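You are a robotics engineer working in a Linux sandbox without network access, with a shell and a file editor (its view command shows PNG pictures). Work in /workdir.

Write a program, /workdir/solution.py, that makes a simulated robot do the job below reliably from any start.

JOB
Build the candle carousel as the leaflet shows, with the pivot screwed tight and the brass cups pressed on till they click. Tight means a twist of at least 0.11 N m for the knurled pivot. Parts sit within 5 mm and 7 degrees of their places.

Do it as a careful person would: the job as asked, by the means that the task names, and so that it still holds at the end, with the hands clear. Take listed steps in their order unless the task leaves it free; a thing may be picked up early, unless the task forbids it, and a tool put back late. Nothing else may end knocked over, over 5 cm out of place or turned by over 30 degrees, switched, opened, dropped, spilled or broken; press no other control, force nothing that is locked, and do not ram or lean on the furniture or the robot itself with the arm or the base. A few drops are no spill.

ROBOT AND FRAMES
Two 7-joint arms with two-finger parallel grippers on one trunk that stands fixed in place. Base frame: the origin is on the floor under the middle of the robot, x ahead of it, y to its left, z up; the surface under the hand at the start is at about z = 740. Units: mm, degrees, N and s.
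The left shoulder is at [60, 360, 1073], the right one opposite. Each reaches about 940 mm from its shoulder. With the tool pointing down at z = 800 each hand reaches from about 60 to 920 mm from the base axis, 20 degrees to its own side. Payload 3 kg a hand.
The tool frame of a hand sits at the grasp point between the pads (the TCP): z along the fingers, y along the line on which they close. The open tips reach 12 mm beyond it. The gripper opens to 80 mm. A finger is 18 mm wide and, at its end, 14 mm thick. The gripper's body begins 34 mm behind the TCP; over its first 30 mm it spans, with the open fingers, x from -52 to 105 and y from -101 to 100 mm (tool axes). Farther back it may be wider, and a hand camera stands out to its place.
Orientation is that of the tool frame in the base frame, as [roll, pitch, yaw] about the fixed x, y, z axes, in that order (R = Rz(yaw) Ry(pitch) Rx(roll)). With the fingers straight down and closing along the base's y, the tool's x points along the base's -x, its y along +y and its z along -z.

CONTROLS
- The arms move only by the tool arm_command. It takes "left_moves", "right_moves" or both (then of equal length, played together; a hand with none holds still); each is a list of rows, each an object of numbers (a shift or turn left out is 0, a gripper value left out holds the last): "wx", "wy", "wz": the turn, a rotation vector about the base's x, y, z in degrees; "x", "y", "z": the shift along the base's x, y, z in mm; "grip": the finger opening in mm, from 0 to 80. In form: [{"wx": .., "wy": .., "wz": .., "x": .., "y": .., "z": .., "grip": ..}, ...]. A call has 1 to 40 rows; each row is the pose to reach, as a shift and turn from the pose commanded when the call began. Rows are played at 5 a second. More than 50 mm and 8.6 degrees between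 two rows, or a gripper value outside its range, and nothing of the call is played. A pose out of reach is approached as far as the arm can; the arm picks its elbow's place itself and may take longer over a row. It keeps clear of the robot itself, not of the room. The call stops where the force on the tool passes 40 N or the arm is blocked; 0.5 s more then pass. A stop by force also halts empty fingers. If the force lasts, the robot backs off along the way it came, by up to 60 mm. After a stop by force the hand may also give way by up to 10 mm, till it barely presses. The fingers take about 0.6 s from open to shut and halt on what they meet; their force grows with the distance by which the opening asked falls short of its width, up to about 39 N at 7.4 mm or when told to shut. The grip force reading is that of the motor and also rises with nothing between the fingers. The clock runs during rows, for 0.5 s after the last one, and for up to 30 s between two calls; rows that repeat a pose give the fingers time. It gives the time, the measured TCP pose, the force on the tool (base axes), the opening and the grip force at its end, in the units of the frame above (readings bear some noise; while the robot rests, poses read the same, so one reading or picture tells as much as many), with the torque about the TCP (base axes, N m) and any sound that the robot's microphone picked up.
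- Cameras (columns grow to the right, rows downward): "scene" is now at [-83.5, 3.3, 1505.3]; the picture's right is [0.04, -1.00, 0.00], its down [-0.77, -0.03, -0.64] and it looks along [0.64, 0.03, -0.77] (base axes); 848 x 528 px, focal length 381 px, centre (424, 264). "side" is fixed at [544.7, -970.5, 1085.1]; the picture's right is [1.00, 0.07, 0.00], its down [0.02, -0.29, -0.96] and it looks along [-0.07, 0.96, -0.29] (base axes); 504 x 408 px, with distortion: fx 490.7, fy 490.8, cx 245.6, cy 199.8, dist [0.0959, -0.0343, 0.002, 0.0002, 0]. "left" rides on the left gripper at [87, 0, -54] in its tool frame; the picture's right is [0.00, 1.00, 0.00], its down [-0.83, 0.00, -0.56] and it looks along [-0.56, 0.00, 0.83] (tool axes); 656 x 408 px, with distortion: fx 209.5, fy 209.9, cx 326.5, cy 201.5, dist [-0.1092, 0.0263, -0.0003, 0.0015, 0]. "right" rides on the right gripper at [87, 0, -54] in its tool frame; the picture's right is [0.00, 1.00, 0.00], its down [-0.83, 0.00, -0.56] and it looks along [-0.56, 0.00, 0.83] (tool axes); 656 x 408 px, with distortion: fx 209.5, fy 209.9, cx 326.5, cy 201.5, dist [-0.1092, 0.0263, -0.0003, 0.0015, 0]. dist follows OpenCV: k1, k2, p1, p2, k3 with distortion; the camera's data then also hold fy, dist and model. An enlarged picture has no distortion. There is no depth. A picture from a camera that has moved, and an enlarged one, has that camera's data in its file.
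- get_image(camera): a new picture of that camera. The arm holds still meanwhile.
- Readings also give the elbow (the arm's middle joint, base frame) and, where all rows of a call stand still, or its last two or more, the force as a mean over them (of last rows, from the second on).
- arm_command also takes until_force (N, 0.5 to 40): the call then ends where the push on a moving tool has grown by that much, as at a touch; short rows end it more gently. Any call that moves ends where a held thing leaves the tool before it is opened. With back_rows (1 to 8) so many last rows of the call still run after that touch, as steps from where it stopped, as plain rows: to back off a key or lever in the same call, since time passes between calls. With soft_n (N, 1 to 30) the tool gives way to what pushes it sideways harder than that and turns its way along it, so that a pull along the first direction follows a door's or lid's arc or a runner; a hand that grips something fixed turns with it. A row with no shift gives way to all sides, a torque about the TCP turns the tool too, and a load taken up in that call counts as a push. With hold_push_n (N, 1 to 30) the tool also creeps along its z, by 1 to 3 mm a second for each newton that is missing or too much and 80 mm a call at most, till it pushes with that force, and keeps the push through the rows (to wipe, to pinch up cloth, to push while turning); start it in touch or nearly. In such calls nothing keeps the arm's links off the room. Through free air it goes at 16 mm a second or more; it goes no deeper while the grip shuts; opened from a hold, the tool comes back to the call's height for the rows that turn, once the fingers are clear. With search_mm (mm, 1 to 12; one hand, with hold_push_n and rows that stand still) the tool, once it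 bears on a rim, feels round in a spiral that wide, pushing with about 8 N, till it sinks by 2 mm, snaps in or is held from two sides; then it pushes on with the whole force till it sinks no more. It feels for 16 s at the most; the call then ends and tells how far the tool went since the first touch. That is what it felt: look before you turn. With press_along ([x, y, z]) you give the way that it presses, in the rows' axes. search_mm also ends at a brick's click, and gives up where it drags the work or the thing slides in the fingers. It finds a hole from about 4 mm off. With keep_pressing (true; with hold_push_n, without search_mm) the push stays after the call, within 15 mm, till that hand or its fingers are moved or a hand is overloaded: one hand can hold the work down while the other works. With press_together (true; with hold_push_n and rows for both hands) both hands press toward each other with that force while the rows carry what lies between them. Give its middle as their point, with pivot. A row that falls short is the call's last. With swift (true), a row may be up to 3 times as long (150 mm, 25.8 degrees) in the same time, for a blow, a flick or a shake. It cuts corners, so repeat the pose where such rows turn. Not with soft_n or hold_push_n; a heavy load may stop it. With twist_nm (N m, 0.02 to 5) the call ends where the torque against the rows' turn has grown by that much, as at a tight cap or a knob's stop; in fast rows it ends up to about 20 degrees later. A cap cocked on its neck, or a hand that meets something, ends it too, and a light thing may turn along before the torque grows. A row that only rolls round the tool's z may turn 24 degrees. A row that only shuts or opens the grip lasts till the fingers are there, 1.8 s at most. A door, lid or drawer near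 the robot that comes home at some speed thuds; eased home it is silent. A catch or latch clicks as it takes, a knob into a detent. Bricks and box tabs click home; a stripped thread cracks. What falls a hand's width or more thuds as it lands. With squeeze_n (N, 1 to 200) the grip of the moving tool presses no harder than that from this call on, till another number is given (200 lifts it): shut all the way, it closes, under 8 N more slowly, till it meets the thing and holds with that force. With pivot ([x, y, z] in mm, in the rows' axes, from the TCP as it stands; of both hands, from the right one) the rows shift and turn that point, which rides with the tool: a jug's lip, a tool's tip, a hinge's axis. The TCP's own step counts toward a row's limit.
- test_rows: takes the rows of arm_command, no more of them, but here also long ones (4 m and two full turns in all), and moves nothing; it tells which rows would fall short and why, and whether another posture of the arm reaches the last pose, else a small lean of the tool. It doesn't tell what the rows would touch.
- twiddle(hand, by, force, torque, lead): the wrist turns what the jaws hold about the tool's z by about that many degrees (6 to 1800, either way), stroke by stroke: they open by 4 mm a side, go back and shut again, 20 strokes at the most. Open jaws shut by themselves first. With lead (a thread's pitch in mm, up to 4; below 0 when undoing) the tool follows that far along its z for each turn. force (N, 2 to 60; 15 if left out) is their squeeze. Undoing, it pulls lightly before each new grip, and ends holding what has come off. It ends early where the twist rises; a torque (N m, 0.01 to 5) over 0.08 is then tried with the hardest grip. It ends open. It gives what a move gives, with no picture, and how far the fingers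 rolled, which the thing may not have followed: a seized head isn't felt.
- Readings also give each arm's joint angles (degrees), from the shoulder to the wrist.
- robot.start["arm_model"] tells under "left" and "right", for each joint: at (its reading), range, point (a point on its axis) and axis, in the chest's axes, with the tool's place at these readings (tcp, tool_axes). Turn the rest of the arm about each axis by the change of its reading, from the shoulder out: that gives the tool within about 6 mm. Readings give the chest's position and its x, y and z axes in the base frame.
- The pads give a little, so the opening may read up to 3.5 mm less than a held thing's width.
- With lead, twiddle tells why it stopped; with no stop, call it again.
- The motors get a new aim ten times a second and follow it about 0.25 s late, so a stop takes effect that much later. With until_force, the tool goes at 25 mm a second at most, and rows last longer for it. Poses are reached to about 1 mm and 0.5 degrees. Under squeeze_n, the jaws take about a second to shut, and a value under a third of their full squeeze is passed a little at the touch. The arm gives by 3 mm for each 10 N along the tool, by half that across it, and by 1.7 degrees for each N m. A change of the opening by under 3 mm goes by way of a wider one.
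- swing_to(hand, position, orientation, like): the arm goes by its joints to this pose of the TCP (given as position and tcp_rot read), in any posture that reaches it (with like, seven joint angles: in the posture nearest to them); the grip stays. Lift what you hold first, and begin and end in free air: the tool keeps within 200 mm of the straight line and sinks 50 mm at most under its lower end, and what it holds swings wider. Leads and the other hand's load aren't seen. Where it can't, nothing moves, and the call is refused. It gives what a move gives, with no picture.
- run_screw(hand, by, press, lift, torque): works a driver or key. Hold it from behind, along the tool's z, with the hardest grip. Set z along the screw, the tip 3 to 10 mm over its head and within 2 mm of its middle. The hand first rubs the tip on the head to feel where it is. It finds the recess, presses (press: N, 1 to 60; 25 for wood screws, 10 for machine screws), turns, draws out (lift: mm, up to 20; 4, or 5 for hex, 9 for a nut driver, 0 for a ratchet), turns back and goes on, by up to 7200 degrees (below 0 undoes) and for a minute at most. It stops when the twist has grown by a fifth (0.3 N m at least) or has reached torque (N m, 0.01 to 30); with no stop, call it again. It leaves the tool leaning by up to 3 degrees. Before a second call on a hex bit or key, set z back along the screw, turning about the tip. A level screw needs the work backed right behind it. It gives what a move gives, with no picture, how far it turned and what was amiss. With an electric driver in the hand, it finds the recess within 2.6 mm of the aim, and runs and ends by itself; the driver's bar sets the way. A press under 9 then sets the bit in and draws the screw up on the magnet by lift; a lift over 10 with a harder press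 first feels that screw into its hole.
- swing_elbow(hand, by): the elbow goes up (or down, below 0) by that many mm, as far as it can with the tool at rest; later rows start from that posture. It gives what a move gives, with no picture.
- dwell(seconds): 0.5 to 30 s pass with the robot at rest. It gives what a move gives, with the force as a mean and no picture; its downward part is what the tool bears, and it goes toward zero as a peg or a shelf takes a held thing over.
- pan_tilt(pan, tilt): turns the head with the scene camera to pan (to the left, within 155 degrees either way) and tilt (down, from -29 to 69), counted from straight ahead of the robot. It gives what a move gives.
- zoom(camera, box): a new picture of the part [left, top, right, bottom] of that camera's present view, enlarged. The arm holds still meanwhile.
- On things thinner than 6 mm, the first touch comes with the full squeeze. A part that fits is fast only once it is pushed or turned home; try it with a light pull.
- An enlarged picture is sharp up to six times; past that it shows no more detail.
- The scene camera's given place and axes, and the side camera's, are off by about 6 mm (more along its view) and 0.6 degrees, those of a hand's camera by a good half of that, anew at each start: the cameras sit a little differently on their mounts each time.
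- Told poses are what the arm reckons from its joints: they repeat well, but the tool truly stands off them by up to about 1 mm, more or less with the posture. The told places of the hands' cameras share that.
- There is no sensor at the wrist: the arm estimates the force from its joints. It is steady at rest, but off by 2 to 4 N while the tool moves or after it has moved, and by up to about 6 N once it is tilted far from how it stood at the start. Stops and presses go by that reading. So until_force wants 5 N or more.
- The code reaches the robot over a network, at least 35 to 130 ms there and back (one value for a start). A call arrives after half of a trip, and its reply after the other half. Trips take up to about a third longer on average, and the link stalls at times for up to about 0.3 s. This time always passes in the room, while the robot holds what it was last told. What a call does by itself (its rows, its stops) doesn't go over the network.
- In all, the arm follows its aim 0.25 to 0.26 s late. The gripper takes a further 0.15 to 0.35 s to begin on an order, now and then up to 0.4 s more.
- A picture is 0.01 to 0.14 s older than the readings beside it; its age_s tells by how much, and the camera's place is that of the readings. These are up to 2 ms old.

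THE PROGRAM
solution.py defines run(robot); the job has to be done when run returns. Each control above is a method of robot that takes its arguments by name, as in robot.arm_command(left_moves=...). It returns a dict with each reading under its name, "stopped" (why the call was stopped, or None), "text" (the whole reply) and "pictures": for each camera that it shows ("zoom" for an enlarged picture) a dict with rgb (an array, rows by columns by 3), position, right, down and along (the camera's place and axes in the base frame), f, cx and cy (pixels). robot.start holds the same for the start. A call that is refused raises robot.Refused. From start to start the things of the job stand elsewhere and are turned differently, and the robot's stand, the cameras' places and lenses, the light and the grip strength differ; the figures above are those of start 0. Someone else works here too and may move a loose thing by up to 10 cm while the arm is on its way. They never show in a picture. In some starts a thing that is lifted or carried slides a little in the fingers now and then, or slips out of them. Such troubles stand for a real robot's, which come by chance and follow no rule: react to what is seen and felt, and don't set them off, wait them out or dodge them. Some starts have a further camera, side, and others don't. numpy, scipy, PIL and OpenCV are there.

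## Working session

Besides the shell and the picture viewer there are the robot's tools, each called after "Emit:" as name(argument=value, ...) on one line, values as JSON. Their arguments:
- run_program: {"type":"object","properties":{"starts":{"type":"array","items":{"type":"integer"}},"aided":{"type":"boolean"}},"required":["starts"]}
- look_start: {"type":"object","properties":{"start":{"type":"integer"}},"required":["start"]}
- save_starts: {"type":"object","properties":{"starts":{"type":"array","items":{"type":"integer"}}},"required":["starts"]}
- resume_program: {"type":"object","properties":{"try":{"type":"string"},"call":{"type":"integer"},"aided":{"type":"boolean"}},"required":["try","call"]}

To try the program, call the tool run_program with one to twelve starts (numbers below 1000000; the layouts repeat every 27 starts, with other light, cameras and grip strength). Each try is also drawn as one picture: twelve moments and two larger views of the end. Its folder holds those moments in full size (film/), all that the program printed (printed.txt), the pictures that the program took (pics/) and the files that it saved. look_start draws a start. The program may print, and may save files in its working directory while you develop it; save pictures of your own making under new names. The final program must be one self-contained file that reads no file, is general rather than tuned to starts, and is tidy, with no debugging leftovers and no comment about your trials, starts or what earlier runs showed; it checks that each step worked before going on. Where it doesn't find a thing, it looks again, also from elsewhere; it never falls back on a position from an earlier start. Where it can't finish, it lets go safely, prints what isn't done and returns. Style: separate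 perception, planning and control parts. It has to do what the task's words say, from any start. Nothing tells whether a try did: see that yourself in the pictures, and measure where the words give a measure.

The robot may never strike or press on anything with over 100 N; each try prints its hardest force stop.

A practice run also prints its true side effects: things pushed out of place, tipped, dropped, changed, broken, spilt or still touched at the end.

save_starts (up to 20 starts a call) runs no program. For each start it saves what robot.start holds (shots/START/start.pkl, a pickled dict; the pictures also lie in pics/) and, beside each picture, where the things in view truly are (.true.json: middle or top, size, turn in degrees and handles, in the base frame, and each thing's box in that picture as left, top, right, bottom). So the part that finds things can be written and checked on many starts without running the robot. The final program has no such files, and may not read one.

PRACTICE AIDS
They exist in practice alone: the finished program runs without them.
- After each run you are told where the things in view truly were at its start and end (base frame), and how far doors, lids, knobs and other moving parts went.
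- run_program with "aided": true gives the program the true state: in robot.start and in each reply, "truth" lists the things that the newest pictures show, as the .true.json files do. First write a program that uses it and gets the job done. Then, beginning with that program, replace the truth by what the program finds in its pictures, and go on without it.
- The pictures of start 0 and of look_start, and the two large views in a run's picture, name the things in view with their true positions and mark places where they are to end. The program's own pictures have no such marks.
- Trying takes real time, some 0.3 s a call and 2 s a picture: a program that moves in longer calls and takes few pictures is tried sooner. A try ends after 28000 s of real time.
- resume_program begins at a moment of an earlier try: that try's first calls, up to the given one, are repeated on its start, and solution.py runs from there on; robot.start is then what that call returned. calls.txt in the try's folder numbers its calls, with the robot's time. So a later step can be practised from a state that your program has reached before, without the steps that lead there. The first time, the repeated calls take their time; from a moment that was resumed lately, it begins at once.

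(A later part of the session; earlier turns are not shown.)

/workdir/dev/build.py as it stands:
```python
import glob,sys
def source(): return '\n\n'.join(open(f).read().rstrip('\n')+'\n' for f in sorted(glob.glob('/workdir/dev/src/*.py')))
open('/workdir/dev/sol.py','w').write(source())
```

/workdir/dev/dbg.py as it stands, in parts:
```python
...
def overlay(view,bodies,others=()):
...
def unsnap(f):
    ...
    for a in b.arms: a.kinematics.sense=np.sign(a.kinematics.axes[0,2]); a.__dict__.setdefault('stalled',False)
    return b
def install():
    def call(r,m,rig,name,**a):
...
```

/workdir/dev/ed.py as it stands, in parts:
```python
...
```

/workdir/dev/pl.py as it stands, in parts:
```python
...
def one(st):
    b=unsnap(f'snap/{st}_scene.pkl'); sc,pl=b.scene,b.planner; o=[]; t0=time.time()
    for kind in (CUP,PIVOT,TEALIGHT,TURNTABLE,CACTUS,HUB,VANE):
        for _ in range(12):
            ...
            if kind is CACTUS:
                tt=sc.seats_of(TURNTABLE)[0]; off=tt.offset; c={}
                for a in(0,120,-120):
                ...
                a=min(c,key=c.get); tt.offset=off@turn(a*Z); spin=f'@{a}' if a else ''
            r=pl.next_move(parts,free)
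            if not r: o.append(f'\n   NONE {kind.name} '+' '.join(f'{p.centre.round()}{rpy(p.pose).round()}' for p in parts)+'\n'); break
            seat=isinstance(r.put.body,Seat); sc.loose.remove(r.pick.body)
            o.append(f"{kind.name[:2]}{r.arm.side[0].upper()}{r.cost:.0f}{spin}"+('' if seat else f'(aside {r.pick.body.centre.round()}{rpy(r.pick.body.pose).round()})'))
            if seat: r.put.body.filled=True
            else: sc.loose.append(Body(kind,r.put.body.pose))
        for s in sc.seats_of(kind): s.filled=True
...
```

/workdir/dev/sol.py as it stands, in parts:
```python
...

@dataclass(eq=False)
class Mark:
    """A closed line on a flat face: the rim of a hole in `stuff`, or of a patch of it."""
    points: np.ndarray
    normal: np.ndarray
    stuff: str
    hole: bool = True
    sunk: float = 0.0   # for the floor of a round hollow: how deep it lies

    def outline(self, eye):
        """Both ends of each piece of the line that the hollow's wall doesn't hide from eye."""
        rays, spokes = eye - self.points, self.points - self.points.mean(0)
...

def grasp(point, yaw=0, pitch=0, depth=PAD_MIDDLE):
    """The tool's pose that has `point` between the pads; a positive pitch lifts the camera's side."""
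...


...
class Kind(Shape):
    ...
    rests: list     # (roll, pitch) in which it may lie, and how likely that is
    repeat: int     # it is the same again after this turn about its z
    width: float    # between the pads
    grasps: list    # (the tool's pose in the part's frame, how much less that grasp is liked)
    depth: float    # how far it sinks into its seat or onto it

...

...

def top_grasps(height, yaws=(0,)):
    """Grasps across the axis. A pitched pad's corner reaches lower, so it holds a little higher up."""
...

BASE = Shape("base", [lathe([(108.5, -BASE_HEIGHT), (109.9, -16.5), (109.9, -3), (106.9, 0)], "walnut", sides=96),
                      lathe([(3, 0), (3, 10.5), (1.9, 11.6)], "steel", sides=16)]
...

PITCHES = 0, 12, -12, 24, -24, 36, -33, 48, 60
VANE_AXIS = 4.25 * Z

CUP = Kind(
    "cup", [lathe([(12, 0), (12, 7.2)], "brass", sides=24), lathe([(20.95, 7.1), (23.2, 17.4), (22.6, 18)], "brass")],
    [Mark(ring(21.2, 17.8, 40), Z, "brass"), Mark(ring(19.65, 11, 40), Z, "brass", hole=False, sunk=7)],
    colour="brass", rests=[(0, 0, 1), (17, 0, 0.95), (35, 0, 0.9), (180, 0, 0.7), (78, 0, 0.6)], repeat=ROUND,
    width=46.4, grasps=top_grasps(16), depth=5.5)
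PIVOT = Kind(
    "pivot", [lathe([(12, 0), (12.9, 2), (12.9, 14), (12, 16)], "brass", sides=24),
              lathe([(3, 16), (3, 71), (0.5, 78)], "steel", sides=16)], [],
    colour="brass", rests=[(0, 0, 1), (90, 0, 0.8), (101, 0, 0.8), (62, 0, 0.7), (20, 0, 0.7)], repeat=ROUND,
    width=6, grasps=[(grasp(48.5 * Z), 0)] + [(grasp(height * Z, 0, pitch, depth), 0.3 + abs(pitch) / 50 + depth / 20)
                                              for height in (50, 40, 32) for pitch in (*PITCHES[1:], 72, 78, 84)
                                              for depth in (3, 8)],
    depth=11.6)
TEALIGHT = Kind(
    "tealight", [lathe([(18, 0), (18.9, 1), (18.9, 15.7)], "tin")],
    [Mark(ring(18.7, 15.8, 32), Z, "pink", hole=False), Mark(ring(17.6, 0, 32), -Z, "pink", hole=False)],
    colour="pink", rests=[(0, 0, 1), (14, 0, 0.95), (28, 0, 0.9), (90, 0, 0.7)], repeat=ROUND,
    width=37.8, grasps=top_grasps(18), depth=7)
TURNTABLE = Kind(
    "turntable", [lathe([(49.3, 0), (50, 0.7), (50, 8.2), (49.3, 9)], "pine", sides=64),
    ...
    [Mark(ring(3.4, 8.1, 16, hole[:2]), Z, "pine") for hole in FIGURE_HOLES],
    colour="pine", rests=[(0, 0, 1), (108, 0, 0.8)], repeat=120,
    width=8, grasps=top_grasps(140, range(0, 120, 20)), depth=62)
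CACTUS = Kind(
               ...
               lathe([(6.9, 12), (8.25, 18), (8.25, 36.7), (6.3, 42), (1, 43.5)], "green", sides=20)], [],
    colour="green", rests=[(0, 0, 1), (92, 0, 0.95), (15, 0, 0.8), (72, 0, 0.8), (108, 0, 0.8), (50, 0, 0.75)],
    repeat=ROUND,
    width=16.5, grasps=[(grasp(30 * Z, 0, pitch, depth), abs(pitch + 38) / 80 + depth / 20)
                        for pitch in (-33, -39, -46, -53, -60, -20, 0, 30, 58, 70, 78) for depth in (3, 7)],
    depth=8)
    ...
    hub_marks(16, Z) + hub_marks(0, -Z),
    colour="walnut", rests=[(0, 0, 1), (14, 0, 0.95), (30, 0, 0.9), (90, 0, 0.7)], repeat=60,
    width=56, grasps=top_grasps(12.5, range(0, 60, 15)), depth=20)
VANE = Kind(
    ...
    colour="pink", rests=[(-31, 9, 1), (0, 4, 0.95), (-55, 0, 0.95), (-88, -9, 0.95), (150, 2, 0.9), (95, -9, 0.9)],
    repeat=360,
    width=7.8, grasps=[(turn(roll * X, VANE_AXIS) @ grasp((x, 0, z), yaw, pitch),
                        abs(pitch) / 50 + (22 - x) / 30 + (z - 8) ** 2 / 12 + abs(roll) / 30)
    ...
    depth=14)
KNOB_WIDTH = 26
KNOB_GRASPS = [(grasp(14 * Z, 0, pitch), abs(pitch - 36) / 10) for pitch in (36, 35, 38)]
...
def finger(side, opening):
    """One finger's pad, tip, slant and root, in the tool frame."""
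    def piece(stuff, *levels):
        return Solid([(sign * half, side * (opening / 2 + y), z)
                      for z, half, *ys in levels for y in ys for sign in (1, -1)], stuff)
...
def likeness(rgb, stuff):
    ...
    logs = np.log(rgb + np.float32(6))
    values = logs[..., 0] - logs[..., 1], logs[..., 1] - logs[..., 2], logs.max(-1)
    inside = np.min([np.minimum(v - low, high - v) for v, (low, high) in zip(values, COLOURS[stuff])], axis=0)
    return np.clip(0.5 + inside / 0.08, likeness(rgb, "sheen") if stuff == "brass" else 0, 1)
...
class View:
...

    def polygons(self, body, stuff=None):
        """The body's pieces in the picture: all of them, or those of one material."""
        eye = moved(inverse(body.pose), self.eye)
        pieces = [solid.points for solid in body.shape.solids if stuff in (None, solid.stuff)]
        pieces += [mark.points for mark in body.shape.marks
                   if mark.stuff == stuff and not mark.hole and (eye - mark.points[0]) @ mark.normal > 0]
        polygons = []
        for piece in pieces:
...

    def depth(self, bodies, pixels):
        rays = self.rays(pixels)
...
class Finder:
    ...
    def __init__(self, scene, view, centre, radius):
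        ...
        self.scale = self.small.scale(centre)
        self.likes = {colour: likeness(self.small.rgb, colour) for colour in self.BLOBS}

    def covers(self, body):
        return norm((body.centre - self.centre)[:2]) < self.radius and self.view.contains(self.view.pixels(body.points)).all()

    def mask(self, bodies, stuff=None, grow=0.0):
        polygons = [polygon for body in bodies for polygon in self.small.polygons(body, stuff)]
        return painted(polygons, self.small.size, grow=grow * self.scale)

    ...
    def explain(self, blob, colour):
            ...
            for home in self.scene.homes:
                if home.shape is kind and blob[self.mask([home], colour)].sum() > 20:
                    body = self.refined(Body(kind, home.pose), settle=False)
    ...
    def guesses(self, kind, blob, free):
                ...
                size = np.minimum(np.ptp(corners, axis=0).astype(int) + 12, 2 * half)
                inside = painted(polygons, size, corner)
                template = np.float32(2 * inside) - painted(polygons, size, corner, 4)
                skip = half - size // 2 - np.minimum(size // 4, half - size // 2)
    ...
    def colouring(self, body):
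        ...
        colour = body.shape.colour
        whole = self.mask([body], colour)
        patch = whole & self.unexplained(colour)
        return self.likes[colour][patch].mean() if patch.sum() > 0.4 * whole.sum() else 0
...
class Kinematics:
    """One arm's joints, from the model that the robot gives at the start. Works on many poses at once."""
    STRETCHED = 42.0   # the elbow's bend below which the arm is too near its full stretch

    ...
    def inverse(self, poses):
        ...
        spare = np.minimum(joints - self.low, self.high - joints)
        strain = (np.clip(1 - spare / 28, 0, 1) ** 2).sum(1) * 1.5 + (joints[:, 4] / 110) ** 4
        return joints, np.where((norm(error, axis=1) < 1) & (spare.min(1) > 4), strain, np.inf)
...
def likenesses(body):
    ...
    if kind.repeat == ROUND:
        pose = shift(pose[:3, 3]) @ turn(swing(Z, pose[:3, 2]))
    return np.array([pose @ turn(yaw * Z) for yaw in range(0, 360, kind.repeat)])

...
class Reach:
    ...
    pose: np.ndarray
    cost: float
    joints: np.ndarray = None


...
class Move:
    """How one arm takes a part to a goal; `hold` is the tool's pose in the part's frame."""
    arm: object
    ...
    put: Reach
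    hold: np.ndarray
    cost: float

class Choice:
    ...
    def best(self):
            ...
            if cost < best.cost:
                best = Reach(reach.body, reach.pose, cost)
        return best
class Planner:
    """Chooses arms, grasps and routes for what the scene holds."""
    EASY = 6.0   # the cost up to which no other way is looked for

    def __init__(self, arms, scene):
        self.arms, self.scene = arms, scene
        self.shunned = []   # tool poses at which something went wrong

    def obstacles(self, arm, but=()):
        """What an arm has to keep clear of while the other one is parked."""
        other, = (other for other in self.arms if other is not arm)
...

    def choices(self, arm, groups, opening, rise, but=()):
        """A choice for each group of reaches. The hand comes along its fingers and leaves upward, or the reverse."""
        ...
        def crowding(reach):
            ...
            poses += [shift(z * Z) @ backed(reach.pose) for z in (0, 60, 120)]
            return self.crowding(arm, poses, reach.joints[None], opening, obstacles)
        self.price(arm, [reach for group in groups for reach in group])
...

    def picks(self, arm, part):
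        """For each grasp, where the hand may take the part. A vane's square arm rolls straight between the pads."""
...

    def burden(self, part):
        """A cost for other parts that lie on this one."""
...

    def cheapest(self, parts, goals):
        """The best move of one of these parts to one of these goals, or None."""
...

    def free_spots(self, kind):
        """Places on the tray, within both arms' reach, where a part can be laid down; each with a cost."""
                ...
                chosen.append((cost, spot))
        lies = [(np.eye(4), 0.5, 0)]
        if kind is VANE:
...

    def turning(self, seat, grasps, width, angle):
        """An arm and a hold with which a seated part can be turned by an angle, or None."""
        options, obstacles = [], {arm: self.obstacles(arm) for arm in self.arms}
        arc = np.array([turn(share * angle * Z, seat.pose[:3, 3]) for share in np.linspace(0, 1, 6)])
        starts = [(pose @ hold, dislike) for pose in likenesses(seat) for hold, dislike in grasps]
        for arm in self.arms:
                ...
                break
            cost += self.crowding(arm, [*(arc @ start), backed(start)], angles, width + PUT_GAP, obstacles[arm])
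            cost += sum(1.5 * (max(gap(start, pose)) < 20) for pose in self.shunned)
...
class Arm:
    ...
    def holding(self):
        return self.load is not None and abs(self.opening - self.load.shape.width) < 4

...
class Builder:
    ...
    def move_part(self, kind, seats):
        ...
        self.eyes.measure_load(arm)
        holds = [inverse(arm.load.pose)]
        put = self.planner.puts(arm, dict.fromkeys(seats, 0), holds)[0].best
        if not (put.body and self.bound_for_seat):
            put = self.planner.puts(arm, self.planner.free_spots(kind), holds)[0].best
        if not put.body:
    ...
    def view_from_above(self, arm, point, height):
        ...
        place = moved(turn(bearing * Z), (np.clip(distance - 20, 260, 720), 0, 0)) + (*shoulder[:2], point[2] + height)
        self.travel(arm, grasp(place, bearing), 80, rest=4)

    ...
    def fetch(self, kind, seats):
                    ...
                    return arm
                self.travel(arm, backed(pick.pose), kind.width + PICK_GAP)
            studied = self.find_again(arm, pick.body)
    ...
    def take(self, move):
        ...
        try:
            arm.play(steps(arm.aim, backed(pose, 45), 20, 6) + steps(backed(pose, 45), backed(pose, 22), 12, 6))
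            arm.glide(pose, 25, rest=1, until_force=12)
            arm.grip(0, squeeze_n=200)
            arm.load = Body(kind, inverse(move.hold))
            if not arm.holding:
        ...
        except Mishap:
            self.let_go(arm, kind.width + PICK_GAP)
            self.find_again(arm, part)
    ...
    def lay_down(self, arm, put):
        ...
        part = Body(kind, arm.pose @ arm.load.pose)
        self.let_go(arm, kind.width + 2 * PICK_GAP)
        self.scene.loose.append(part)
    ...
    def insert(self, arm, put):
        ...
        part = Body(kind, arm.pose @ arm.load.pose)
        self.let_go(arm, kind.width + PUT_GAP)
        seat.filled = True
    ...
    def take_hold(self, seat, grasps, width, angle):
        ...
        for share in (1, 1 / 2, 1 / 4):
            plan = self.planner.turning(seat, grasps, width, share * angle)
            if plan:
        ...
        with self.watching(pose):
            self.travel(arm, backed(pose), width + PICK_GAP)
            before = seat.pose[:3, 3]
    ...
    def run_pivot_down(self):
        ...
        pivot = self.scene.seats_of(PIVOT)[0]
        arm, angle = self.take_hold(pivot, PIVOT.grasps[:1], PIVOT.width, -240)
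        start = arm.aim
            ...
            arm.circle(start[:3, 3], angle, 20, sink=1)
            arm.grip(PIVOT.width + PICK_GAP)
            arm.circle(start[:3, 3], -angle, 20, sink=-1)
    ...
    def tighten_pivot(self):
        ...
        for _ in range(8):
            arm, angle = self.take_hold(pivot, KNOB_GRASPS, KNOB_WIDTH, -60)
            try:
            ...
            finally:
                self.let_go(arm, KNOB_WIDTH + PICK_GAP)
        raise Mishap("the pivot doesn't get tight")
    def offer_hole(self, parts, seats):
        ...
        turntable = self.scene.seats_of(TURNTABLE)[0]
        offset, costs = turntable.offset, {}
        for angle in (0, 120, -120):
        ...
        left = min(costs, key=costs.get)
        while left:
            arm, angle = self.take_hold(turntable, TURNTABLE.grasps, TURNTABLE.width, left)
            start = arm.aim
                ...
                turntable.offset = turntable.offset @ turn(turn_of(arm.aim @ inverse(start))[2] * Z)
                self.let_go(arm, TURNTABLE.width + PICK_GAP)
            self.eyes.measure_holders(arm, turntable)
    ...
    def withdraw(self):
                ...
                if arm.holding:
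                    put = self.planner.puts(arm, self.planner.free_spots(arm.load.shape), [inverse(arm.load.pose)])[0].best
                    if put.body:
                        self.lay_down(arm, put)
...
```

```bash
cd /workdir/dev; cat > e1.py <<'E'
from ed import sub
sub('c','''    values = logs[..., 0] - logs[..., 1], logs[..., 1] - logs[..., 2], logs.max(-1)
''','''    brightness = logs.max(-1)
    fading = 1 + 3 * np.maximum(brightness - 5.38, 0)   # colours pale where the picture is nearly white
    values = (logs[..., 0] - logs[..., 1]) * fading, (logs[..., 1] - logs[..., 2]) * fading, brightness
''',('    def polygons(self','        polygons = []'),'''    def polygons(self, body, stuff=None):
        """The body's pieces in the picture: all of them, or those of one material."""
        eye = moved(inverse(body.pose), self.eye)
        pieces = [solid.points for solid in body.shape.solids if stuff in (None, solid.stuff)]
        pieces += [mark.points for mark in body.shape.marks
                   if mark.stuff == stuff and not mark.hole and (eye - mark.points[0]) @ mark.normal > 0]
''','''    def depth(self, bodies''','''    def patch(self, part, size, corner=(0, 0)):
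        """A mask of where a part shows its colour, with none of its other materials in front."""
        eye, mask = moved(inverse(part.pose), self.eye), painted(self.polygons(part, part.shape.colour), size, corner)
        ranges = {solid.stuff: norm(solid.centre - eye) for solid in part.shape.solids}
        for stuff, distance in ranges.items():
            if distance < ranges.get(part.shape.colour, 0):
                mask &= ~painted(self.polygons(part, stuff), size, corner)
        return mask

    def depth(self, bodies''')
sub('d','''                inside = painted(polygons, size, corner)
                template = np.float32(2 * inside) - painted''','''                template = np.float32(2 * small.patch(body, size, corner)) - painted''',
'''        whole = self.mask([body], colour)
''','''        whole = self.small.patch(body, self.small.size)
''','''    def mask(self, bodies, stuff=None, grow=0.0):
        polygons = [polygon for body in bodies for polygon in self.small.polygons(body, stuff)]
''','''    def mask(self, bodies, grow=0.0):
        polygons = [polygon for body in bodies for polygon in self.small.polygons(body)]
''','blob[self.mask([home], colour)]','blob[self.small.patch(home, self.small.size)]',
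'''for colour in self.BLOBS}
''','''for colour in self.BLOBS}
        ringed = cv2.morphologyEx(self.likes["brass"], cv2.MORPH_CLOSE, np.ones((int(40 * self.scale),) * 2))
        glare = (self.small.rgb[..., :2].min(-1) > 205) & ~self.mask(scene.holders, 3)   # a lamp, mirrored in a cup
        self.likes["brass"][glare] = ringed[glare]
''')
sub('b','''    repeat: int     #''','''    lies: list      # how it may be laid down: (roll, pitch, from how high it is let go, the roll at which it settles)
    repeat: int     #''',
'''(78, 0, 0.6)], repeat=ROUND,
    width=46.4, grasps=top_grasps(16), depth=5.5)''','''(78, 0, 0.6)],
    lies=[UPRIGHT, (70, 0, 2, 0), (90, 0, 2, 0)], repeat=ROUND,
    width=46.4, grasps=top_grasps(16) + righting_grasps(10), depth=5.5)''',
'''(20, 0, 0.7)], repeat=ROUND,
    width=6,''','''(20, 0, 0.7)],
    lies=[UPRIGHT, (95, 0, 1, 95)], repeat=ROUND,
    width=6,''','(*PITCHES[1:], 72, 78, 84)','(*PITCHES[1:], 72, 78, 84, 98, 120)',
'''(28, 0, 0.9), (90, 0, 0.7)], repeat=ROUND,
    width=37.8, grasps=top_grasps(18), depth=7)''','''(28, 0, 0.9), (90, 0, 0.7)],
    lies=[UPRIGHT, (30, 0, 1, 0), (90, 0, 0.5, 90)], repeat=ROUND,
    width=37.8, grasps=top_grasps(18) + righting_grasps(6), depth=7)''',
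'(108, 0, 0.8)], repeat=120','(108, 0, 0.8)], lies=[UPRIGHT], repeat=120',
'''(50, 0, 0.75)],
    repeat=ROUND,''','''(50, 0, 0.75)],
    lies=[(94, 0, 1, 94)], repeat=ROUND,''',
'''                        for pitch in (-33, -39, -46, -53, -60, -20, 0, 30, 58, 70, 78) for depth in (3, 7)],''',
'''                        for pitch in (-33, -39, -46, -53, -60, -20, 0, 30, 42, 50, 58, 70, 78, 94, 120, -94, -108, -122)
                        for depth in (3, 7)],''',
'''(30, 0, 0.9), (90, 0, 0.7)], repeat=60,
    width=56''','''(30, 0, 0.9), (90, 0, 0.7)], lies=[UPRIGHT],
    repeat=60, width=56''',
('''    repeat=360,
    width=7.8''','KNOB_WIDTH'),'''    lies=[(-10, 9, 0.5, -31), (0, 9, 0.5, -31), (-58, 9, 10, -31), (-64, 9, 4, -31), (-70, 9, 1, -31), (-72, -6, 3, -31)],
    repeat=360, width=7.8, grasps=vane_grasps(), depth=14)
''','''PITCHES = 0, 12''','''UPRIGHT = 0, 0, 0.5, 0
PITCHES = 0, 12''','''BASE = Shape("base"''','''def righting_grasps(height):
    """Grasps across the axis of a part that lies on its side or upside down."""
    return [(grasp(height * Z, 0, pitch, 7), 2) for pitch in range(75, 320, 15)]


def vane_grasps():
    """Grasps on either pair of the arm's faces and, where there is no room for those, on the peg."""
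    on_arm = [(turn(roll * X, VANE_AXIS) @ grasp((x, 0, z), yaw, pitch),
               abs(pitch) / 50 + (22 - x) / 30 + (z - 8) ** 2 / 12 + abs(roll) / 30)
              for roll in (0, 90, -90, 180) for x, z in ((22, 8), (22, 9.75), (22, 11.5), (13, 9.75))
              for yaw in (0, 180) for pitch in PITCHES]
    on_peg = [(turn(roll * X, -11 * Z) @ grasp(-11 * Z, yaw, 0, depth), 5 + depth / 10)
              for roll in (90, -90, 110, -110, 135, -135) for yaw in (90, -90) for depth in (6, 9.5)]
    return on_arm + on_peg


BASE = Shape("base"''')
sub('f','''        pose = shift(pose[:3, 3]) @ turn(swing(Z, pose[:3, 2]))
''','''        axis = pose[:3, 2]
        pose = shift(pose[:3, 3]) @ turn(swing(Z, axis)) @ turn((abs(axis[2]) < 0.99) * heading(axis) * Z)
''','''    cost: float
    joints: np.ndarray = None''','''    cost: float
    opening: float = 0.0
    joints: np.ndarray = None''','Reach(reach.body, reach.pose, cost)','Reach(reach.body, reach.pose, cost, reach.opening)',
'''    EASY = 6.0   # the cost up to which no other way is looked for
''','''    EASY = 6.0     # the cost up to which no other way is looked for
    DETOUR = 1.0   # the cost of laying a part down on the way
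''','''went wrong

''','''went wrong
        self.onward = {}    # the costs of moves from free spots to seats

''','def choices(self, arm, groups, opening, rise','def choices(self, arm, groups, rise','reach.joints[None], opening,','reach.joints[None], reach.opening,',
('    def picks(self','    def burden'),'''    def picks(self, arm, part, skews):
        """For each grasp, where the hand may take the part.

        A vane's square arm rolls straight between the pads, and askew pads swing it round as they close.
        """
        kind, burden = part.shape, self.burden(part)
        groups = [[] for _ in kind.grasps]
        for skew in skews if kind is VANE else (0,):
            poses = turn(skew * Z, moved(part.pose, 17 * X)) @ likenesses(part)
            if skew and not self.swings_freely(part, poses[0]):
                continue
            opening = PICK_GAP + kind.width + abs(skew) * 0.45
            for group, (hold, _) in zip(groups, kind.grasps):
                on_arm = kind is VANE and abs(hold[0, 1]) < 0.5
                for roll in (0, 12, -12, 23, -23, 32, -32, 40, -40) if on_arm else [0] * (not skew):
                    cost = burden + (roll / 33) ** 4 + abs(roll) / 100 + (skew / 25) ** 2 + bool(skew)
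                    group += [Reach(part, pose, cost, opening) for pose in poses @ (turn(roll * X, VANE_AXIS) @ hold)
                              if pose[2, 2] < -0.3 and abs(pose[2, 1]) < 0.5]
        return self.choices(arm, groups, (0, 25))

    def puts(self, arm, goals, holds, but=()):
        """For each hold, where the hand may set the part down. `goals` gives each goal's cost."""
        poses, kind = {goal: likenesses(goal) for goal in goals}, next(iter(goals)).shape
        groups = [[Reach(goal, pose, cost, kind.width + (PUT_GAP if isinstance(goal, Seat) else PICK_GAP))
                   for goal, cost in goals.items() for pose in poses[goal] @ hold
                   if pose[2, 2] < 0 and (abs(pose[2, 1]) < 0.6 or isinstance(goal, Seat))] for hold in holds]
        return self.choices(arm, groups, (1.5, kind.depth + 12), but)

    def swings_freely(self, part, pose):
        """Whether a lying part meets nothing on its way to another pose."""
        path = np.vstack([moved(blend(part.pose, pose, share), part.shape.cloud) for share in (0.3, 0.65, 1)]) + 3 * Z
        return all(body.clearance(path, np.zeros(len(path)), 1) > 0 for body in self.scene.obstacles([part]))

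''',
('    def cheapest','    def free_spots'),'''    def cheapest(self, parts, goals, skews=(0,)):
        """The best move of one of these parts to one of these goals, or None."""
        options = []
        for arm in self.arms:
            picks = zip(*(self.picks(arm, part, skews) for part in parts))
            usable = [(*grasp, choices) for grasp, choices in zip(parts[0].shape.grasps, picks)
                      if any(pick.best.body if len(goals) > 6 else pick.reaches for pick in choices)]
            puts = self.puts(arm, goals, [hold for hold, *_ in usable], parts if len(parts) == 1 else ())
            options += [(dislike + pick.bound + put.bound, arm, pick, put, hold, dislike)
                        for (hold, dislike, choices), put in zip(usable, puts) for pick in choices]
        moves = []
        for bound, arm, pick, put, hold, dislike in sorted(options, key=lambda option: option[0]):
            if bound >= min([np.inf] + [move.cost for move in moves]) - 0.15 * len(moves):
                break
            if pick.best.body and put.best.body:
                moves.append(Move(arm, pick.best, put.best, hold, dislike + pick.best.cost + put.best.cost))
        return min(moves, key=lambda move: move.cost, default=None)

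    def next_move(self, parts, seats):
        """The best move to a seat, or else to a free spot from where the part can be taken better."""
        goals = dict.fromkeys(seats, 0)
        direct = self.cheapest(parts, goals)
        if direct and direct.cost < self.EASY:
            return direct
        return self.cheapest(parts, {**goals, **self.relays(seats)}, (0, 25, -25, 38, -38, 48, -48))

    def best_spin(self, parts, seats):
        """The cost of the best move to a seat, and by how much to turn the turntable before it."""
        turntable = self.scene.seats_of(TURNTABLE)[0]
        offset, options = turntable.offset, []
        for angle in (0, 120, -120) if parts[0].shape is CACTUS else (0,):
            turntable.offset = offset @ turn(angle * Z)
            move = self.cheapest(parts, dict.fromkeys(seats, 0))
            options.append((move.cost + abs(angle) / 120 if move else np.inf, angle))
        turntable.offset = offset
        return min(options, key=lambda option: option[0])

    def relays(self, seats):
        """Ways to lay a part down, each with a cost that takes in the move on to one of the seats."""
        kind, goals = seats[0].shape, {}

        def lying(spot, yaw, pitch, roll, height):
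            body = Body(kind, shift(spot) @ turn(yaw * Z) @ turn(pitch * Y) @ turn(roll * X) @ shift(-kind.centre))
            return Body(kind, shift((height - self.scene.height(body)) * Z) @ body.pose)
        for (cost, spot), (roll, pitch, drop, settled) in itertools.product(self.free_spots(kind), kind.lies):
            for yaw in range(0, 360, 45) if roll or pitch else (0,):
                key = kind.name, len(seats), *spot.round(), settled, yaw * bool(settled)
                if key not in self.onward:
                    self.onward[key] = self.best_spin([lying(spot, yaw, kind.lies[0][1], settled, 0)], seats)[0]
                dislike = self.DETOUR + cost + drop / 5 + abs(roll - settled) / 40
                goals[lying(spot, yaw, pitch, roll, drop)] = dislike + min(self.onward[key], 20)
        return goals

''',
('        lies = [(np.eye(4)','\n    def turning'),'''        return chosen
''')
sub('i','''self.planner.puts(arm, self.planner.free_spots(kind), holds)''','''self.planner.puts(arm, self.planner.relays(seats), holds)''',
'''self.travel(arm, backed(pick.pose), kind.width + PICK_GAP)''','self.travel(arm, backed(pick.pose), pick.opening)',
'''            arm.play(steps(arm.aim, backed(pose, 45), 20, 6) + steps(backed(pose, 45), backed(pose, 22), 12, 6))
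''','''            if abs(arm.opening - move.pick.opening) > 2:
                arm.grip(move.pick.opening)
            arm.play(steps(arm.aim, backed(pose, 45), 20, 6) + steps(backed(pose, 45), backed(pose, 22), 12, 6))
''','''self.let_go(arm, kind.width + PICK_GAP)''','self.let_go(arm, move.pick.opening)',
'self.let_go(arm, kind.width + 2 * PICK_GAP)','self.let_go(arm, put.opening)','self.let_go(arm, kind.width + PUT_GAP)','self.let_go(arm, put.opening)',
('        offset, costs = turntable.offset','        while left'),'''        left = self.planner.best_spin(parts, seats)[1]
''','''                    put = self.planner.puts(arm, self.planner.free_spots(arm.load.shape), [inverse(arm.load.pose)])[0].best
''','''                    goals = self.planner.relays(self.scene.seats_of(arm.load.shape))
                    put = self.planner.puts(arm, goals, [inverse(arm.load.pose)])[0].best
''')
sub('dbg.py',"    return b\ndef install","    b.planner and b.planner.__dict__.setdefault('onward',{})\n    return b\ndef install")
sub('pl.py',("                tt=sc.seats","            r=pl.next"),'''                tt=sc.seats_of(TURNTABLE)[0]; a=pl.best_spin(parts,free)[1]; tt.offset=tt.offset@turn(a*Z); spin=f'@{a}' if a else ''
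''','(CUP,PIVOT,','(PIVOT,CUP,',"            o.append(f\"{kind.name[:2]}","            if r.cost>3.5 or not seat or len(o) and 'aside' in o[-1]: o.append(f\"o{r.pick.opening-kind.width-11:.0f}:\"*int(r.pick.opening>kind.width+12)+f\"{kind.name[:2]}",
"            else: sc.loose.append(Body(kind,r.put.body.pose))","""            else:
                q=Body(kind,r.put.body.pose); o[-1]+=f'>{q.centre.round()}{rpy(q.pose).round()}'
                if kind is VANE: q.pose=shift(q.centre)@turn(rpy(q.pose)[2]*Z)@turn(9*Y)@turn(-31*X)@shift(-kind.centre)
                q.pose=shift(-sc.height(q)*Z)@q.pose; sc.loose.append(q)""")
E
python e1.py; timeout 300 python sv.py 1 15 19 22 25 26 20 11 2>&1 | tail -20; timeout 400 python pl.py 2>&1 | tail -50
```

```text
1: 42s {} cup29 cup27 cup34
15: 47s {} cup27
19: 44s {} vane[459. 378. 763.] t28 d9 t28
22: 38s {} cup35 cup29
25: 28s {} cup34
26: 24s {} cup40
20: 23s {'pivot': 1} cup44 cup32
11: 25s {} cup31
1 12 vaL4
2 13 caR4@120
3 17 caL4 vaL4 vaL5
4 17 vaL4 vaL5 o11:vaL11
5 20 caR5@120 vaL4 vaL4 vaL10(aside [441. 436. 755.][-86.  -4.  86.])>[483. 190. 770.][-70.   9. 135.] vaL2
7 25 vaL4 vaL5 vaR14(aside [476. 244. 755.][-31.   9. -45.])>[ 482. -190.  770.][ -70.    9. -135.] vaR2
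11 35 piL8 vaR4
15 51 
   NONE cactus [ 954. -468.  766.][-0. -1.  2.]
 vaR4 vaL5 vaL6 vaL7(aside [825. 243. 772.][-0.  3. 90.])>[633.  40. 760.][-10.   9. 180.] vaR2 
   NONE vane [929. 319. 751.][ -4.   6. 173.]

17 18 teR5(aside [ 550. -362.  748.][  0.   0. 138.])>[583. -89. 757.][0. 0. 0.] teL2 vaL4
18 18
19 41 caR8(aside [ 815. -292.  750.][94. -5. 95.])>[ 481. -199.  760.][ 94.   0. 135.] caL4
20 17 vaL4
21 26 cuR5 o11:vaL7
22 44 caR11(aside [ 903. -317.  751.][94. -9. 90.])>[ 584. -109.  760.][94.  0. 45.] caR3@-120 vaL14(aside [893. 402. 748.][ -32.    8. -107.])>[583. 131. 771.][-70.   9. -45.] vaL3
23 21 vaL4 
   NONE vane [373. 372. 752.][-85.  -9.  77.]

25 28 cuR6(aside [ 774. -406.  749.][4. 0. 2.])>[585. -20. 759.][0. 0. 0.] cuL2 o17:vaL9
26 44 caR8(aside [ 796. -268.  750.][94. -4. 92.])>[ 483. -192.  760.][ 94.   0. 135.] caL4 vaL4
27 21 cuL4
```

```bash
cd /workdir/dev; cat > e1.py <<'E'
from ed import sub
sub('b','''@dataclass(eq=False)
class Kind''','''@dataclass(eq=False)
class Grasp:
    """One way to hold a part."""
    hold: np.ndarray    # the tool's pose in the part's frame
    width: float        # between the pads
    dislike: float = 0.0
    firm: bool = True   # else it serves only to lay the part down elsewhere


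@dataclass(eq=False)
class Kind''',('    width: float    # between the pads\n    grasps','    depth: float'),'    grasps: list\n',
'def grasp(point','def pinch(point',
('def top_grasps','BASE = Shape'),'''def top_grasps(height, width, yaws=(0,)):
    """Grasps across the axis. A pitched pad's corner reaches lower, so it holds a little higher up."""
    return [Grasp(pinch((height + min(abs(pitch), 30) / 18) * Z, yaw, pitch), width, abs(pitch) / 50)
            for yaw in yaws for pitch in PITCHES]


def righting_grasps(height, width, yaws=(0,), pitches=range(75, 320, 15)):
    """Grasps across the axis of a part that lies on its side or upside down."""
    return [Grasp(pinch(height * Z, yaw, pitch, 7), width, 2) for yaw in yaws for pitch in pitches]


def pivot_grasps():
    return [Grasp(pinch(48.5 * Z), 6)] + [
        Grasp(pinch(height * Z, 0, pitch, depth), 6, 0.3 + abs(pitch) / 50 + depth / 20)
        for height in (50, 40, 32) for pitch in (*PITCHES[1:], 72, 78, 84, 98, 120) for depth in (3, 8)]


def cactus_grasps():
    """The hand has to lean away from the turntable's column, with its camera on the far side."""
    pitches = -33, -39, -46, -53, -60, -20, 0, 30, 42, 50, 58, 70, 78, 94, 120, -94, -108, -122
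    return [Grasp(pinch(30 * Z, 0, pitch, depth), 16.5, abs(pitch + 38) / 80 + depth / 20)
            for pitch in pitches for depth in (3, 7)] + [Grasp(pinch(33 * Z, 0, 50, 9.5), 16.5, 3, firm=False)]


def vane_grasps():
    """Grasps on either pair of the arm's faces and, where those are out of reach, on the peg or the blade."""
    on_arm = [Grasp(turn(roll * X, VANE_AXIS) @ pinch((x, 0, z), yaw, pitch), 7.8,
                    abs(pitch) / 50 + (22 - x) / 30 + (z - 8) ** 2 / 12 + abs(roll) / 30)
              for roll in (0, 90, -90, 180) for x, z in ((22, 8), (22, 9.75), (22, 11.5), (13, 9.75))
              for yaw in (0, 180) for pitch in PITCHES]
    on_peg = [Grasp(turn(roll * X, -12 * Z) @ pinch(-12 * Z, yaw, 0, depth), 5.6, 5 + depth / 10, firm=False)
              for roll in (90, -90, 110, -110, 135, -135) for yaw in (90, -90) for depth in (7, 11.5)]
    on_blade = [Grasp(turn(28 * X, VANE_AXIS) @ pinch(VANE_AXIS + (86, 0, 0), yaw, pitch, depth), 44, 7, firm=False)
                for yaw in (0, 180) for pitch in PITCHES for depth in (4, 8)]
    return on_arm + on_peg + on_blade


''','width=46.4, grasps=top_grasps(16) + righting_grasps(10)','grasps=top_grasps(16, 46.4) + righting_grasps(10, 45)',
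('\n    width=6, grasps','TEALIGHT ='),' grasps=pivot_grasps(), depth=11.6)\n',
'width=37.8, grasps=top_grasps(18) + righting_grasps(6)','grasps=top_grasps(18, 37.8) + righting_grasps(6, 37.8)',
'width=8, grasps=top_grasps(140, range(0, 120, 20))','grasps=top_grasps(140, 8, range(0, 120, 20)) + righting_grasps(90, 15.8, range(0, 120, 15), (55, 70, 85))',
('\n    width=16.5, grasps','HUB ='),' grasps=cactus_grasps(), depth=8)\n',
'width=56, grasps=top_grasps(12.5, ','grasps=top_grasps(12.5, 56, ','width=7.8, grasps=vane','grasps=vane',
('KNOB_WIDTH = 26','KINDS ='),'''KNOB_GRASPS = [Grasp(pinch(14 * Z, 0, pitch), 26, abs(pitch - 36) / 10) for pitch in (36, 35, 38)]
PIN_GRASPS = top_grasps(140, 8, range(0, 120, 20))
''')
sub('b','grasps=top_grasps(140, 8, range(0, 120, 20)) +','grasps=PIN_GRASPS +','PIN_GRASPS = top_grasps(140, 8, range(0, 120, 20))\n','',
'VANE_AXIS = 4.25 * Z\n','VANE_AXIS = 4.25 * Z\nPIN_GRASPS = top_grasps(140, 8, range(0, 120, 20))\n')
sub('e','STRETCHED = 42.0','STRETCHED = 35.0','''        strain = (np.clip(1 - spare / 28, 0, 1) ** 2).sum(1) * 1.5''','''        strain = (np.clip(1 - spare / (28, 28, 28, 34, 28, 28, 34), 0, 1) ** 2).sum(1) * 2''')
sub('f','''    """How one arm takes a part to a goal; `hold` is the tool's pose in the part's frame."""''','''    """How one arm takes a part to a goal."""''','''    hold: np.ndarray
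    cost''','''    grasp: Grasp
    cost''',
('            opening = PICK_GAP + kind','        return self.choices(arm, groups, (0, 25'),'''            for group, grasp in zip(groups, kind.grasps):
                opening = grasp.width + PICK_GAP + abs(skew) * 0.45
                for roll in (0, 12, -12, 23, -23, 32, -32, 40, -40) if kind is VANE and grasp.firm else [0] * (not skew):
                    cost = burden + (roll / 33) ** 4 + abs(roll) / 100 + (skew / 25) ** 2 + bool(skew)
                    group += [Reach(part, pose, cost, opening) for pose in poses @ (turn(roll * X, VANE_AXIS) @ grasp.hold)
                              if pose[2, 2] < -0.3 and abs(pose[2, 1]) < 0.5]
''','goals, holds, but','goals, grasps, but','For each hold, where','For each grasp, where','cost, kind.width + (PUT','cost, grasp.width + (PUT','poses[goal] @ hold','poses[goal] @ grasp.hold','for hold in holds]','for grasp in grasps]',
'''(abs(pose[2, 1]) < 0.6 or isinstance(goal, Seat))]''','''(grasp.firm if isinstance(goal, Seat) else abs(pose[2, 1]) < 0.6)]
                 ''',
('            usable = [(*grasp','        return min(moves'),'''            usable = {grasp: choices for grasp, choices in zip(parts[0].shape.grasps, picks)
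                      if any(pick.best.body if len(goals) > 6 else pick.reaches for pick in choices)}
            puts = self.puts(arm, goals, usable, parts if len(parts) == 1 else ())
            options += [(grasp.dislike + pick.bound + put.bound, arm, pick, put, grasp)
                        for grasp, put in zip(usable, puts) for pick in usable[grasp]]
        moves = []
        for bound, arm, pick, put, grasp in sorted(options, key=lambda option: option[0]):
            if bound >= min([np.inf] + [move.cost for move in moves]) - 0.15 * len(moves):
                break
            if pick.best.body and put.best.body:
                moves.append(Move(arm, pick.best, put.best, grasp, grasp.dislike + pick.best.cost + put.best.cost))
''','def turning(self, seat, grasps, width, angle)','def turning(self, seat, grasps, angle)','[(pose @ hold, dislike) for pose in likenesses(seat) for hold, dislike in grasps]','[(pose @ grasp.hold, grasp.dislike) for pose in likenesses(seat) for grasp in grasps]',
'angles, width + PUT_GAP','angles, grasps[0].width + PUT_GAP')
sub('g','abs(self.opening - self.load.shape.width) < 4','abs(self.opening - self.load_width) < 4','''in the tool frame
''','''in the tool frame
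        self.load_width = 0.0
''')
sub('i','holds = [inverse(arm.load.pose)]','holds = [Grasp(inverse(arm.load.pose), arm.load_width)]','goals, [inverse(arm.load.pose)])','goals, [Grasp(inverse(arm.load.pose), arm.load_width)])',
'grasp(place, bearing)','pinch(place, bearing)','arm.load = Body(kind, inverse(move.hold))','arm.load, arm.load_width = Body(kind, inverse(move.grasp.hold)), move.grasp.width',
'seat, grasps, width, angle)','seat, grasps, angle)','seat, grasps, width, share','seat, grasps, share','backed(pose), width + PICK_GAP','backed(pose), grasps[0].width + PICK_GAP',
'PIVOT.grasps[:1], PIVOT.width,','PIVOT.grasps[:1],','arm.grip(PIVOT.width +','arm.grip(PIVOT.grasps[0].width +','KNOB_GRASPS, KNOB_WIDTH,','KNOB_GRASPS,','KNOB_WIDTH + PICK','KNOB_GRASPS[0].width + PICK',
'TURNTABLE.grasps, TURNTABLE.width,','PIN_GRASPS,','TURNTABLE.width + PICK','PIN_GRASPS[0].width + PICK')
sub('pl.py','r.pick.opening-kind.width','r.pick.opening-r.grasp.width','>kind.width','>r.grasp.width')
E
python e1.py; cat > why.py <<'E'
from off import *
import sys, collections
def why(b,part,test=lambda g:True,skews=(0,)):
    pl=b.planner
    for arm in b.arms:
        out=[]
        for g,c in zip(part.shape.grasps,pl.picks(arm,part,skews)):
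            if not test(g): continue
            for r in c.reaches:
                poses=[r.pose,shift(25*Z)@r.pose,backed(r.pose,20),backed(r.pose)]
                cl=[(min(pl.clearances(arm,poses,r.joints[None],r.opening,[o],6),default=6),o.shape.name) for o in pl.obstacles(arm)]
                out.append((min(cl),tp(r.pose),g.hold[:3,3].round(),g.width,round(r.cost,1)))
        print(arm.side,len(out)); [print('  ',*o) for o in sorted(out,key=lambda o:-o[0][0])[:4]]
if __name__=='__main__':
    b=unsnap('snap/23_scene.pkl'); why(b,min(b.scene.loose_of(VANE),key=lambda p:p.centre[0]),lambda g:not g.firm)
    b=unsnap('snap/15_scene.pkl'); why(b,max(b.scene.loose_of(VANE),key=lambda p:p.centre[0]));why(b,max(b.scene.loose_of(CACTUS),key=lambda p:p.centre[0]))
E
python why.py;  timeout 400 python pl.py 15 23 2>&1 | tail -50
```

```text
left 12
   (np.float64(-2.1747738657179525), 'tray') [376. 322. 754.] lean11 yaw167 [  0. -12. -12.] 5.6 1.6
   (np.float64(-2.190176539158074), 'tray') [376. 322. 754.] lean11 yaw-13 [  0. -12. -12.] 5.6 1.5
   (np.float64(-5.1410994611737575), 'rack') [380. 322. 753.] lean27 yaw-11 [  0. -11. -16.] 5.6 0.9
   (np.float64(-6.506018220263172), 'table') [376. 323. 750.] lean11 yaw167 [  0.  -7. -12.] 5.6 1.6
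right 8
   (np.float64(-2.1747738657179525), 'tray') [376. 322. 754.] lean11 yaw167 [  0. -12. -12.] 5.6 2.5
   (np.float64(-2.190176539158074), 'tray') [376. 322. 754.] lean11 yaw-13 [  0. -12. -12.] 5.6 2.5
   (np.float64(-5.1410994611737575), 'rack') [380. 322. 753.] lean27 yaw-11 [  0. -11. -16.] 5.6 2.6
   (np.float64(-6.506018220263172), 'table') [376. 323. 750.] lean11 yaw167 [  0.  -7. -12.] 5.6 2.5
left 7
   (np.float64(-13.195704965279447), 'table') [886. 327. 757.] lean38 yaw-3 [89. -3. 11.] 44 1.2
   (np.float64(-16.360576315994876), 'table') [888. 325. 754.] lean38 yaw-3 [88. -2.  7.] 44 1.3
   (np.float64(-17.95286180487085), 'table') [885. 327. 756.] lean45 yaw-1 [90. -3. 10.] 44 1.2
   (np.float64(-20.79191995728206), 'table') [887. 325. 753.] lean45 yaw-1 [88. -2.  7.] 44 1.2
right 0
left 0
right 0
15 58 cuR4 
   NONE cactus [ 954. -468.  766.][-0. -1.  2.]
 vaR4 vaL5 vaL7(aside [663. 345. 746.][-31.   9.   4.])>[633.  40. 760.][-10.   9. -45.] vaR3 vaL7(aside [825. 243. 772.][-0.  3. 90.])>[633.  40. 760.][-10.   9. 180.] vaR3 
   NONE vane [929. 319. 751.][ -4.   6. 173.]

23 26 vaL4 
   NONE vane [373. 372. 752.][-85.  -9.  77.]
```

```bash
cd /workdir/dev; cat > t12.py <<'E'
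from off import *
b=unsnap('snap/15_scene.pkl'); k=b.arms[0].kinematics
print(b.rig.reading['arm_model']['left']['range'], k.shoulder)
for bend in (20,27,33,39,46):
    j=np.array([[0,60,0,bend,0,a,0] for a in range(0,170,2)],float); t=k.forward(j)[0]; d=norm(t[:,:3,3]-k.shoulder,axis=1); print(bend,d.max(),j[d.argmax(),5])
ims=[]
for st,c in ((15,(929,317,750)),(15,(949,-468,766)),(23,(373,372,752))):
    b=from_mosaic(st); c=np.array(c,float); v=b.rig.look('scene',c+ring(110,0)); ims.append(crop(v,overlay(v,[]),c,90,400))
Image.fromarray(np.hstack(ims)).save('/workdir/v/a.png')
import json
for s in (15,42,23,50):
    for f in glob.glob(f'/workdir/shots/{s}/pics/*scene*.true.json'): print(s)
E
python t12.py
```

```text
[[-164.0, 164.0], [-99.0, 99.0], [-164.0, 164.0], [6.0, 174.0], [-164.0, 164.0], [-33.0, 179.0], [-209.0, 119.0]] [  59.7  360.  1073. ]
20 942.9963273252522 14.0
27 944.2167476618223 10.0
33 943.1772343272632 8.0
39 940.1586224104108 6.0
46 934.2027034266525 2.0
15
23
```

View /workdir/v/a.png

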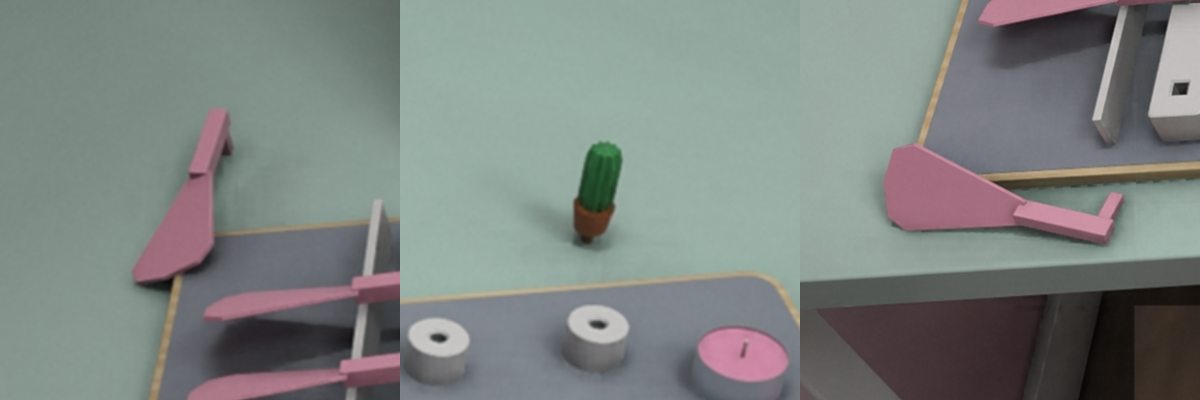

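```bash
cd /workdir/dev; cat > e1.py <<'E'
from ed import sub
sub('b',('    on_blade = ','\n\nBASE ='),'''    from_afar = [Grasp(pinch((31, 0, 13), 0, pitch), 7.8, 3) for pitch in (36, 44, 52, 60)]
    return on_arm + from_afar + on_peg
''','on the peg or the blade','on the peg','for roll in (90, -90, 110, -110, 135, -135) for yaw in (90, -90) for depth in (7, 11.5)','for roll in range(90, 271, 15) for yaw in (90, -90) for depth in (5, 11)')
sub('f','def picks(self, arm, part, skews)','def picks(self, arm, part, ways)','''        """For each grasp, where the hand may take the part.
''','''        """For each grasp, where the hand may take the part; each of the `ways` is a skew and a gap of the fingers.
''','''        for skew in skews if kind is VANE else (0,):
''','''        for skew, room in ways:
''','if skew and not self.swings_freely(part, poses[0])','if skew and not (kind is VANE and self.swings_freely(part, poses[0]))','grasp.width + PICK_GAP + abs(skew) * 0.45','grasp.width + room',
'+ bool(skew)','+ 1.5 * (room != PICK_GAP)','goals, skews=(0,))','goals, ways=((0, PICK_GAP),))','self.picks(arm, part, skews)','self.picks(arm, part, ways)',
'''        return self.cheapest(parts, {**goals, **self.relays(seats)}, (0, 25, -25, 38, -38, 48, -48))''','''        ways = [(0, 4.5)] + [(skew, PICK_GAP + 0.45 * abs(skew)) for skew in (0, 25, -25, 38, -38, 48, -48)]
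        return self.cheapest(parts, {**goals, **self.relays(seats)}, ways)''')
sub('why.py','skews=(0,)','skews=((0,11),(0,4.5))')
sub('pl.py',"sc,pl=b.scene,b.planner;","sc,pl=b.scene,b.planner; [setattr(p,'pose',shift((-5,0,0))@p.pose) for p in sc.loose if p.centre[0]>950];")
E
python e1.py;  timeout 400 python pl.py 15 23 2>&1 | tail -50
```

```text
15 58 cuR4 
   NONE cactus [ 949. -468.  766.][-0. -1.  2.]
 vaR4 vaL5 vaL7(aside [663. 345. 746.][-31.   9.   4.])>[633.  40. 760.][-10.   9. -45.] vaR3 vaL7(aside [825. 243. 772.][-0.  3. 90.])>[633.  40. 760.][-10.   9. 180.] vaR3 
   NONE vane [929. 319. 751.][ -4.   6. 173.]

23 24 vaL4 vaL15(aside [373. 372. 752.][-85.  -9.  77.])>[432. 140. 770.][-70.   9. 135.] vaL3
```

```bash
cd /workdir/dev; cat > t12.py <<'E'
from why import *
b=unsnap('snap/15_scene.pkl'); v=max(b.scene.loose_of(VANE),key=lambda p:p.centre[0]); c=max(b.scene.loose_of(CACTUS),key=lambda p:p.centre[0]); c.pose=shift((-5,0,0))@c.pose
why(b,v); why(b,c)
for arm,poses in ((b.arms[0],[v.pose@g.hold for g in VANE.grasps if g.dislike==3]),(b.arms[1],[p@CACTUS.grasps[-1].hold for p in likenesses(c)[10:14]])):
    k=arm.kinematics; j,s=k.inverse(poses); t=k.forward(j)[0]
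    for p,jj,ss,tt in zip(poses,j,s,t): print(tp(p),norm(p[:3,3]-k.shoulder).round(),jj.round(),ss,np.array(gap(p,tt)))
E
python t12.py
```

```text
left 2
   (np.float64(-6.971199784696374), 'vane') [941. 316. 767.] lean50 yaw171 [33.  0. 15.] 7.8 3.3
   (np.float64(-6.971199784696374), 'vane') [941. 316. 767.] lean50 yaw171 [33.  0. 15.] 7.8 4.8
right 0
left 0
right 4
   (np.float64(5.341711824954638), 'cactus') [ 941. -466.  787.] lean51 yaw165 [ 7.  0. 39.] 16.5 2.8
   (np.float64(5.009697640071636), 'stand') [ 941. -468.  787.] lean51 yaw-180 [ 7.  0. 39.] 16.5 4.2
   (np.float64(1.897441289218154), 'cactus') [ 941. -466.  787.] lean51 yaw165 [ 7.  0. 39.] 16.5 4.3
   (np.float64(1.8915471944477957), 'cactus') [ 941. -468.  787.] lean51 yaw-180 [ 7.  0. 39.] 16.5 5.7
[954. 323. 757.] lean86 yaw168 949.0 [ -13.  128.   13.   29.  106.  113. -121.] inf [399.6 127.6]
[954. 323. 757.] lean86 yaw-12 949.0 [-13. 128.  13.  29. 106. 113.  59.] inf [400.8 127.2]
[952. 309. 756.] lean94 yaw179 948.0 [  19.  122.  -11.   29.  -91.  106. -202.] inf [391.   86.9]
[952. 309. 756.] lean94 yaw-1 948.0 [ 19. 122. -11.  29. -91. 106. -22.] inf [391.1  86.9]
[941. 316. 767.] lean42 yaw172 934.0 [   3.   83.   -0.   45.   -1.   11. -184.] inf [0. 0.]
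[941. 316. 767.] lean50 yaw171 934.0 [   2.   84.    1.   46.    0.   -0. -187.] 2.2369435834530007 [0. 0.]
[940. 317. 766.] lean58 yaw171 934.0 [   1.   89.    4.   42.   -2.   -9. -188.] inf [0. 0.]
[940. 317. 766.] lean66 yaw171 934.0 [  -0.  102.   15.   29.   -7.  -11. -194.] inf [52.5  5. ]
[ 942. -464.  787.] lean51 yaw150 933.0 [  -2.   82.  -14.   41.  -45.   15. -108.] inf [0. 0.]
[ 941. -466.  787.] lean51 yaw165 933.0 [  -1.   83.  -15.   47.   -9.    0. -152.] 1.7845072934512882 [0. 0.]
[ 941. -468.  787.] lean51 yaw-180 933.0 [ -12.   83.   12.   47.    7.   -0. -203.] 3.116079313626876 [0. 0.]
[ 941. -469.  787.] lean51 yaw-165 933.0 [-12.  82.  15.  42.  43.  13. 110.] inf [0. 0.]
```

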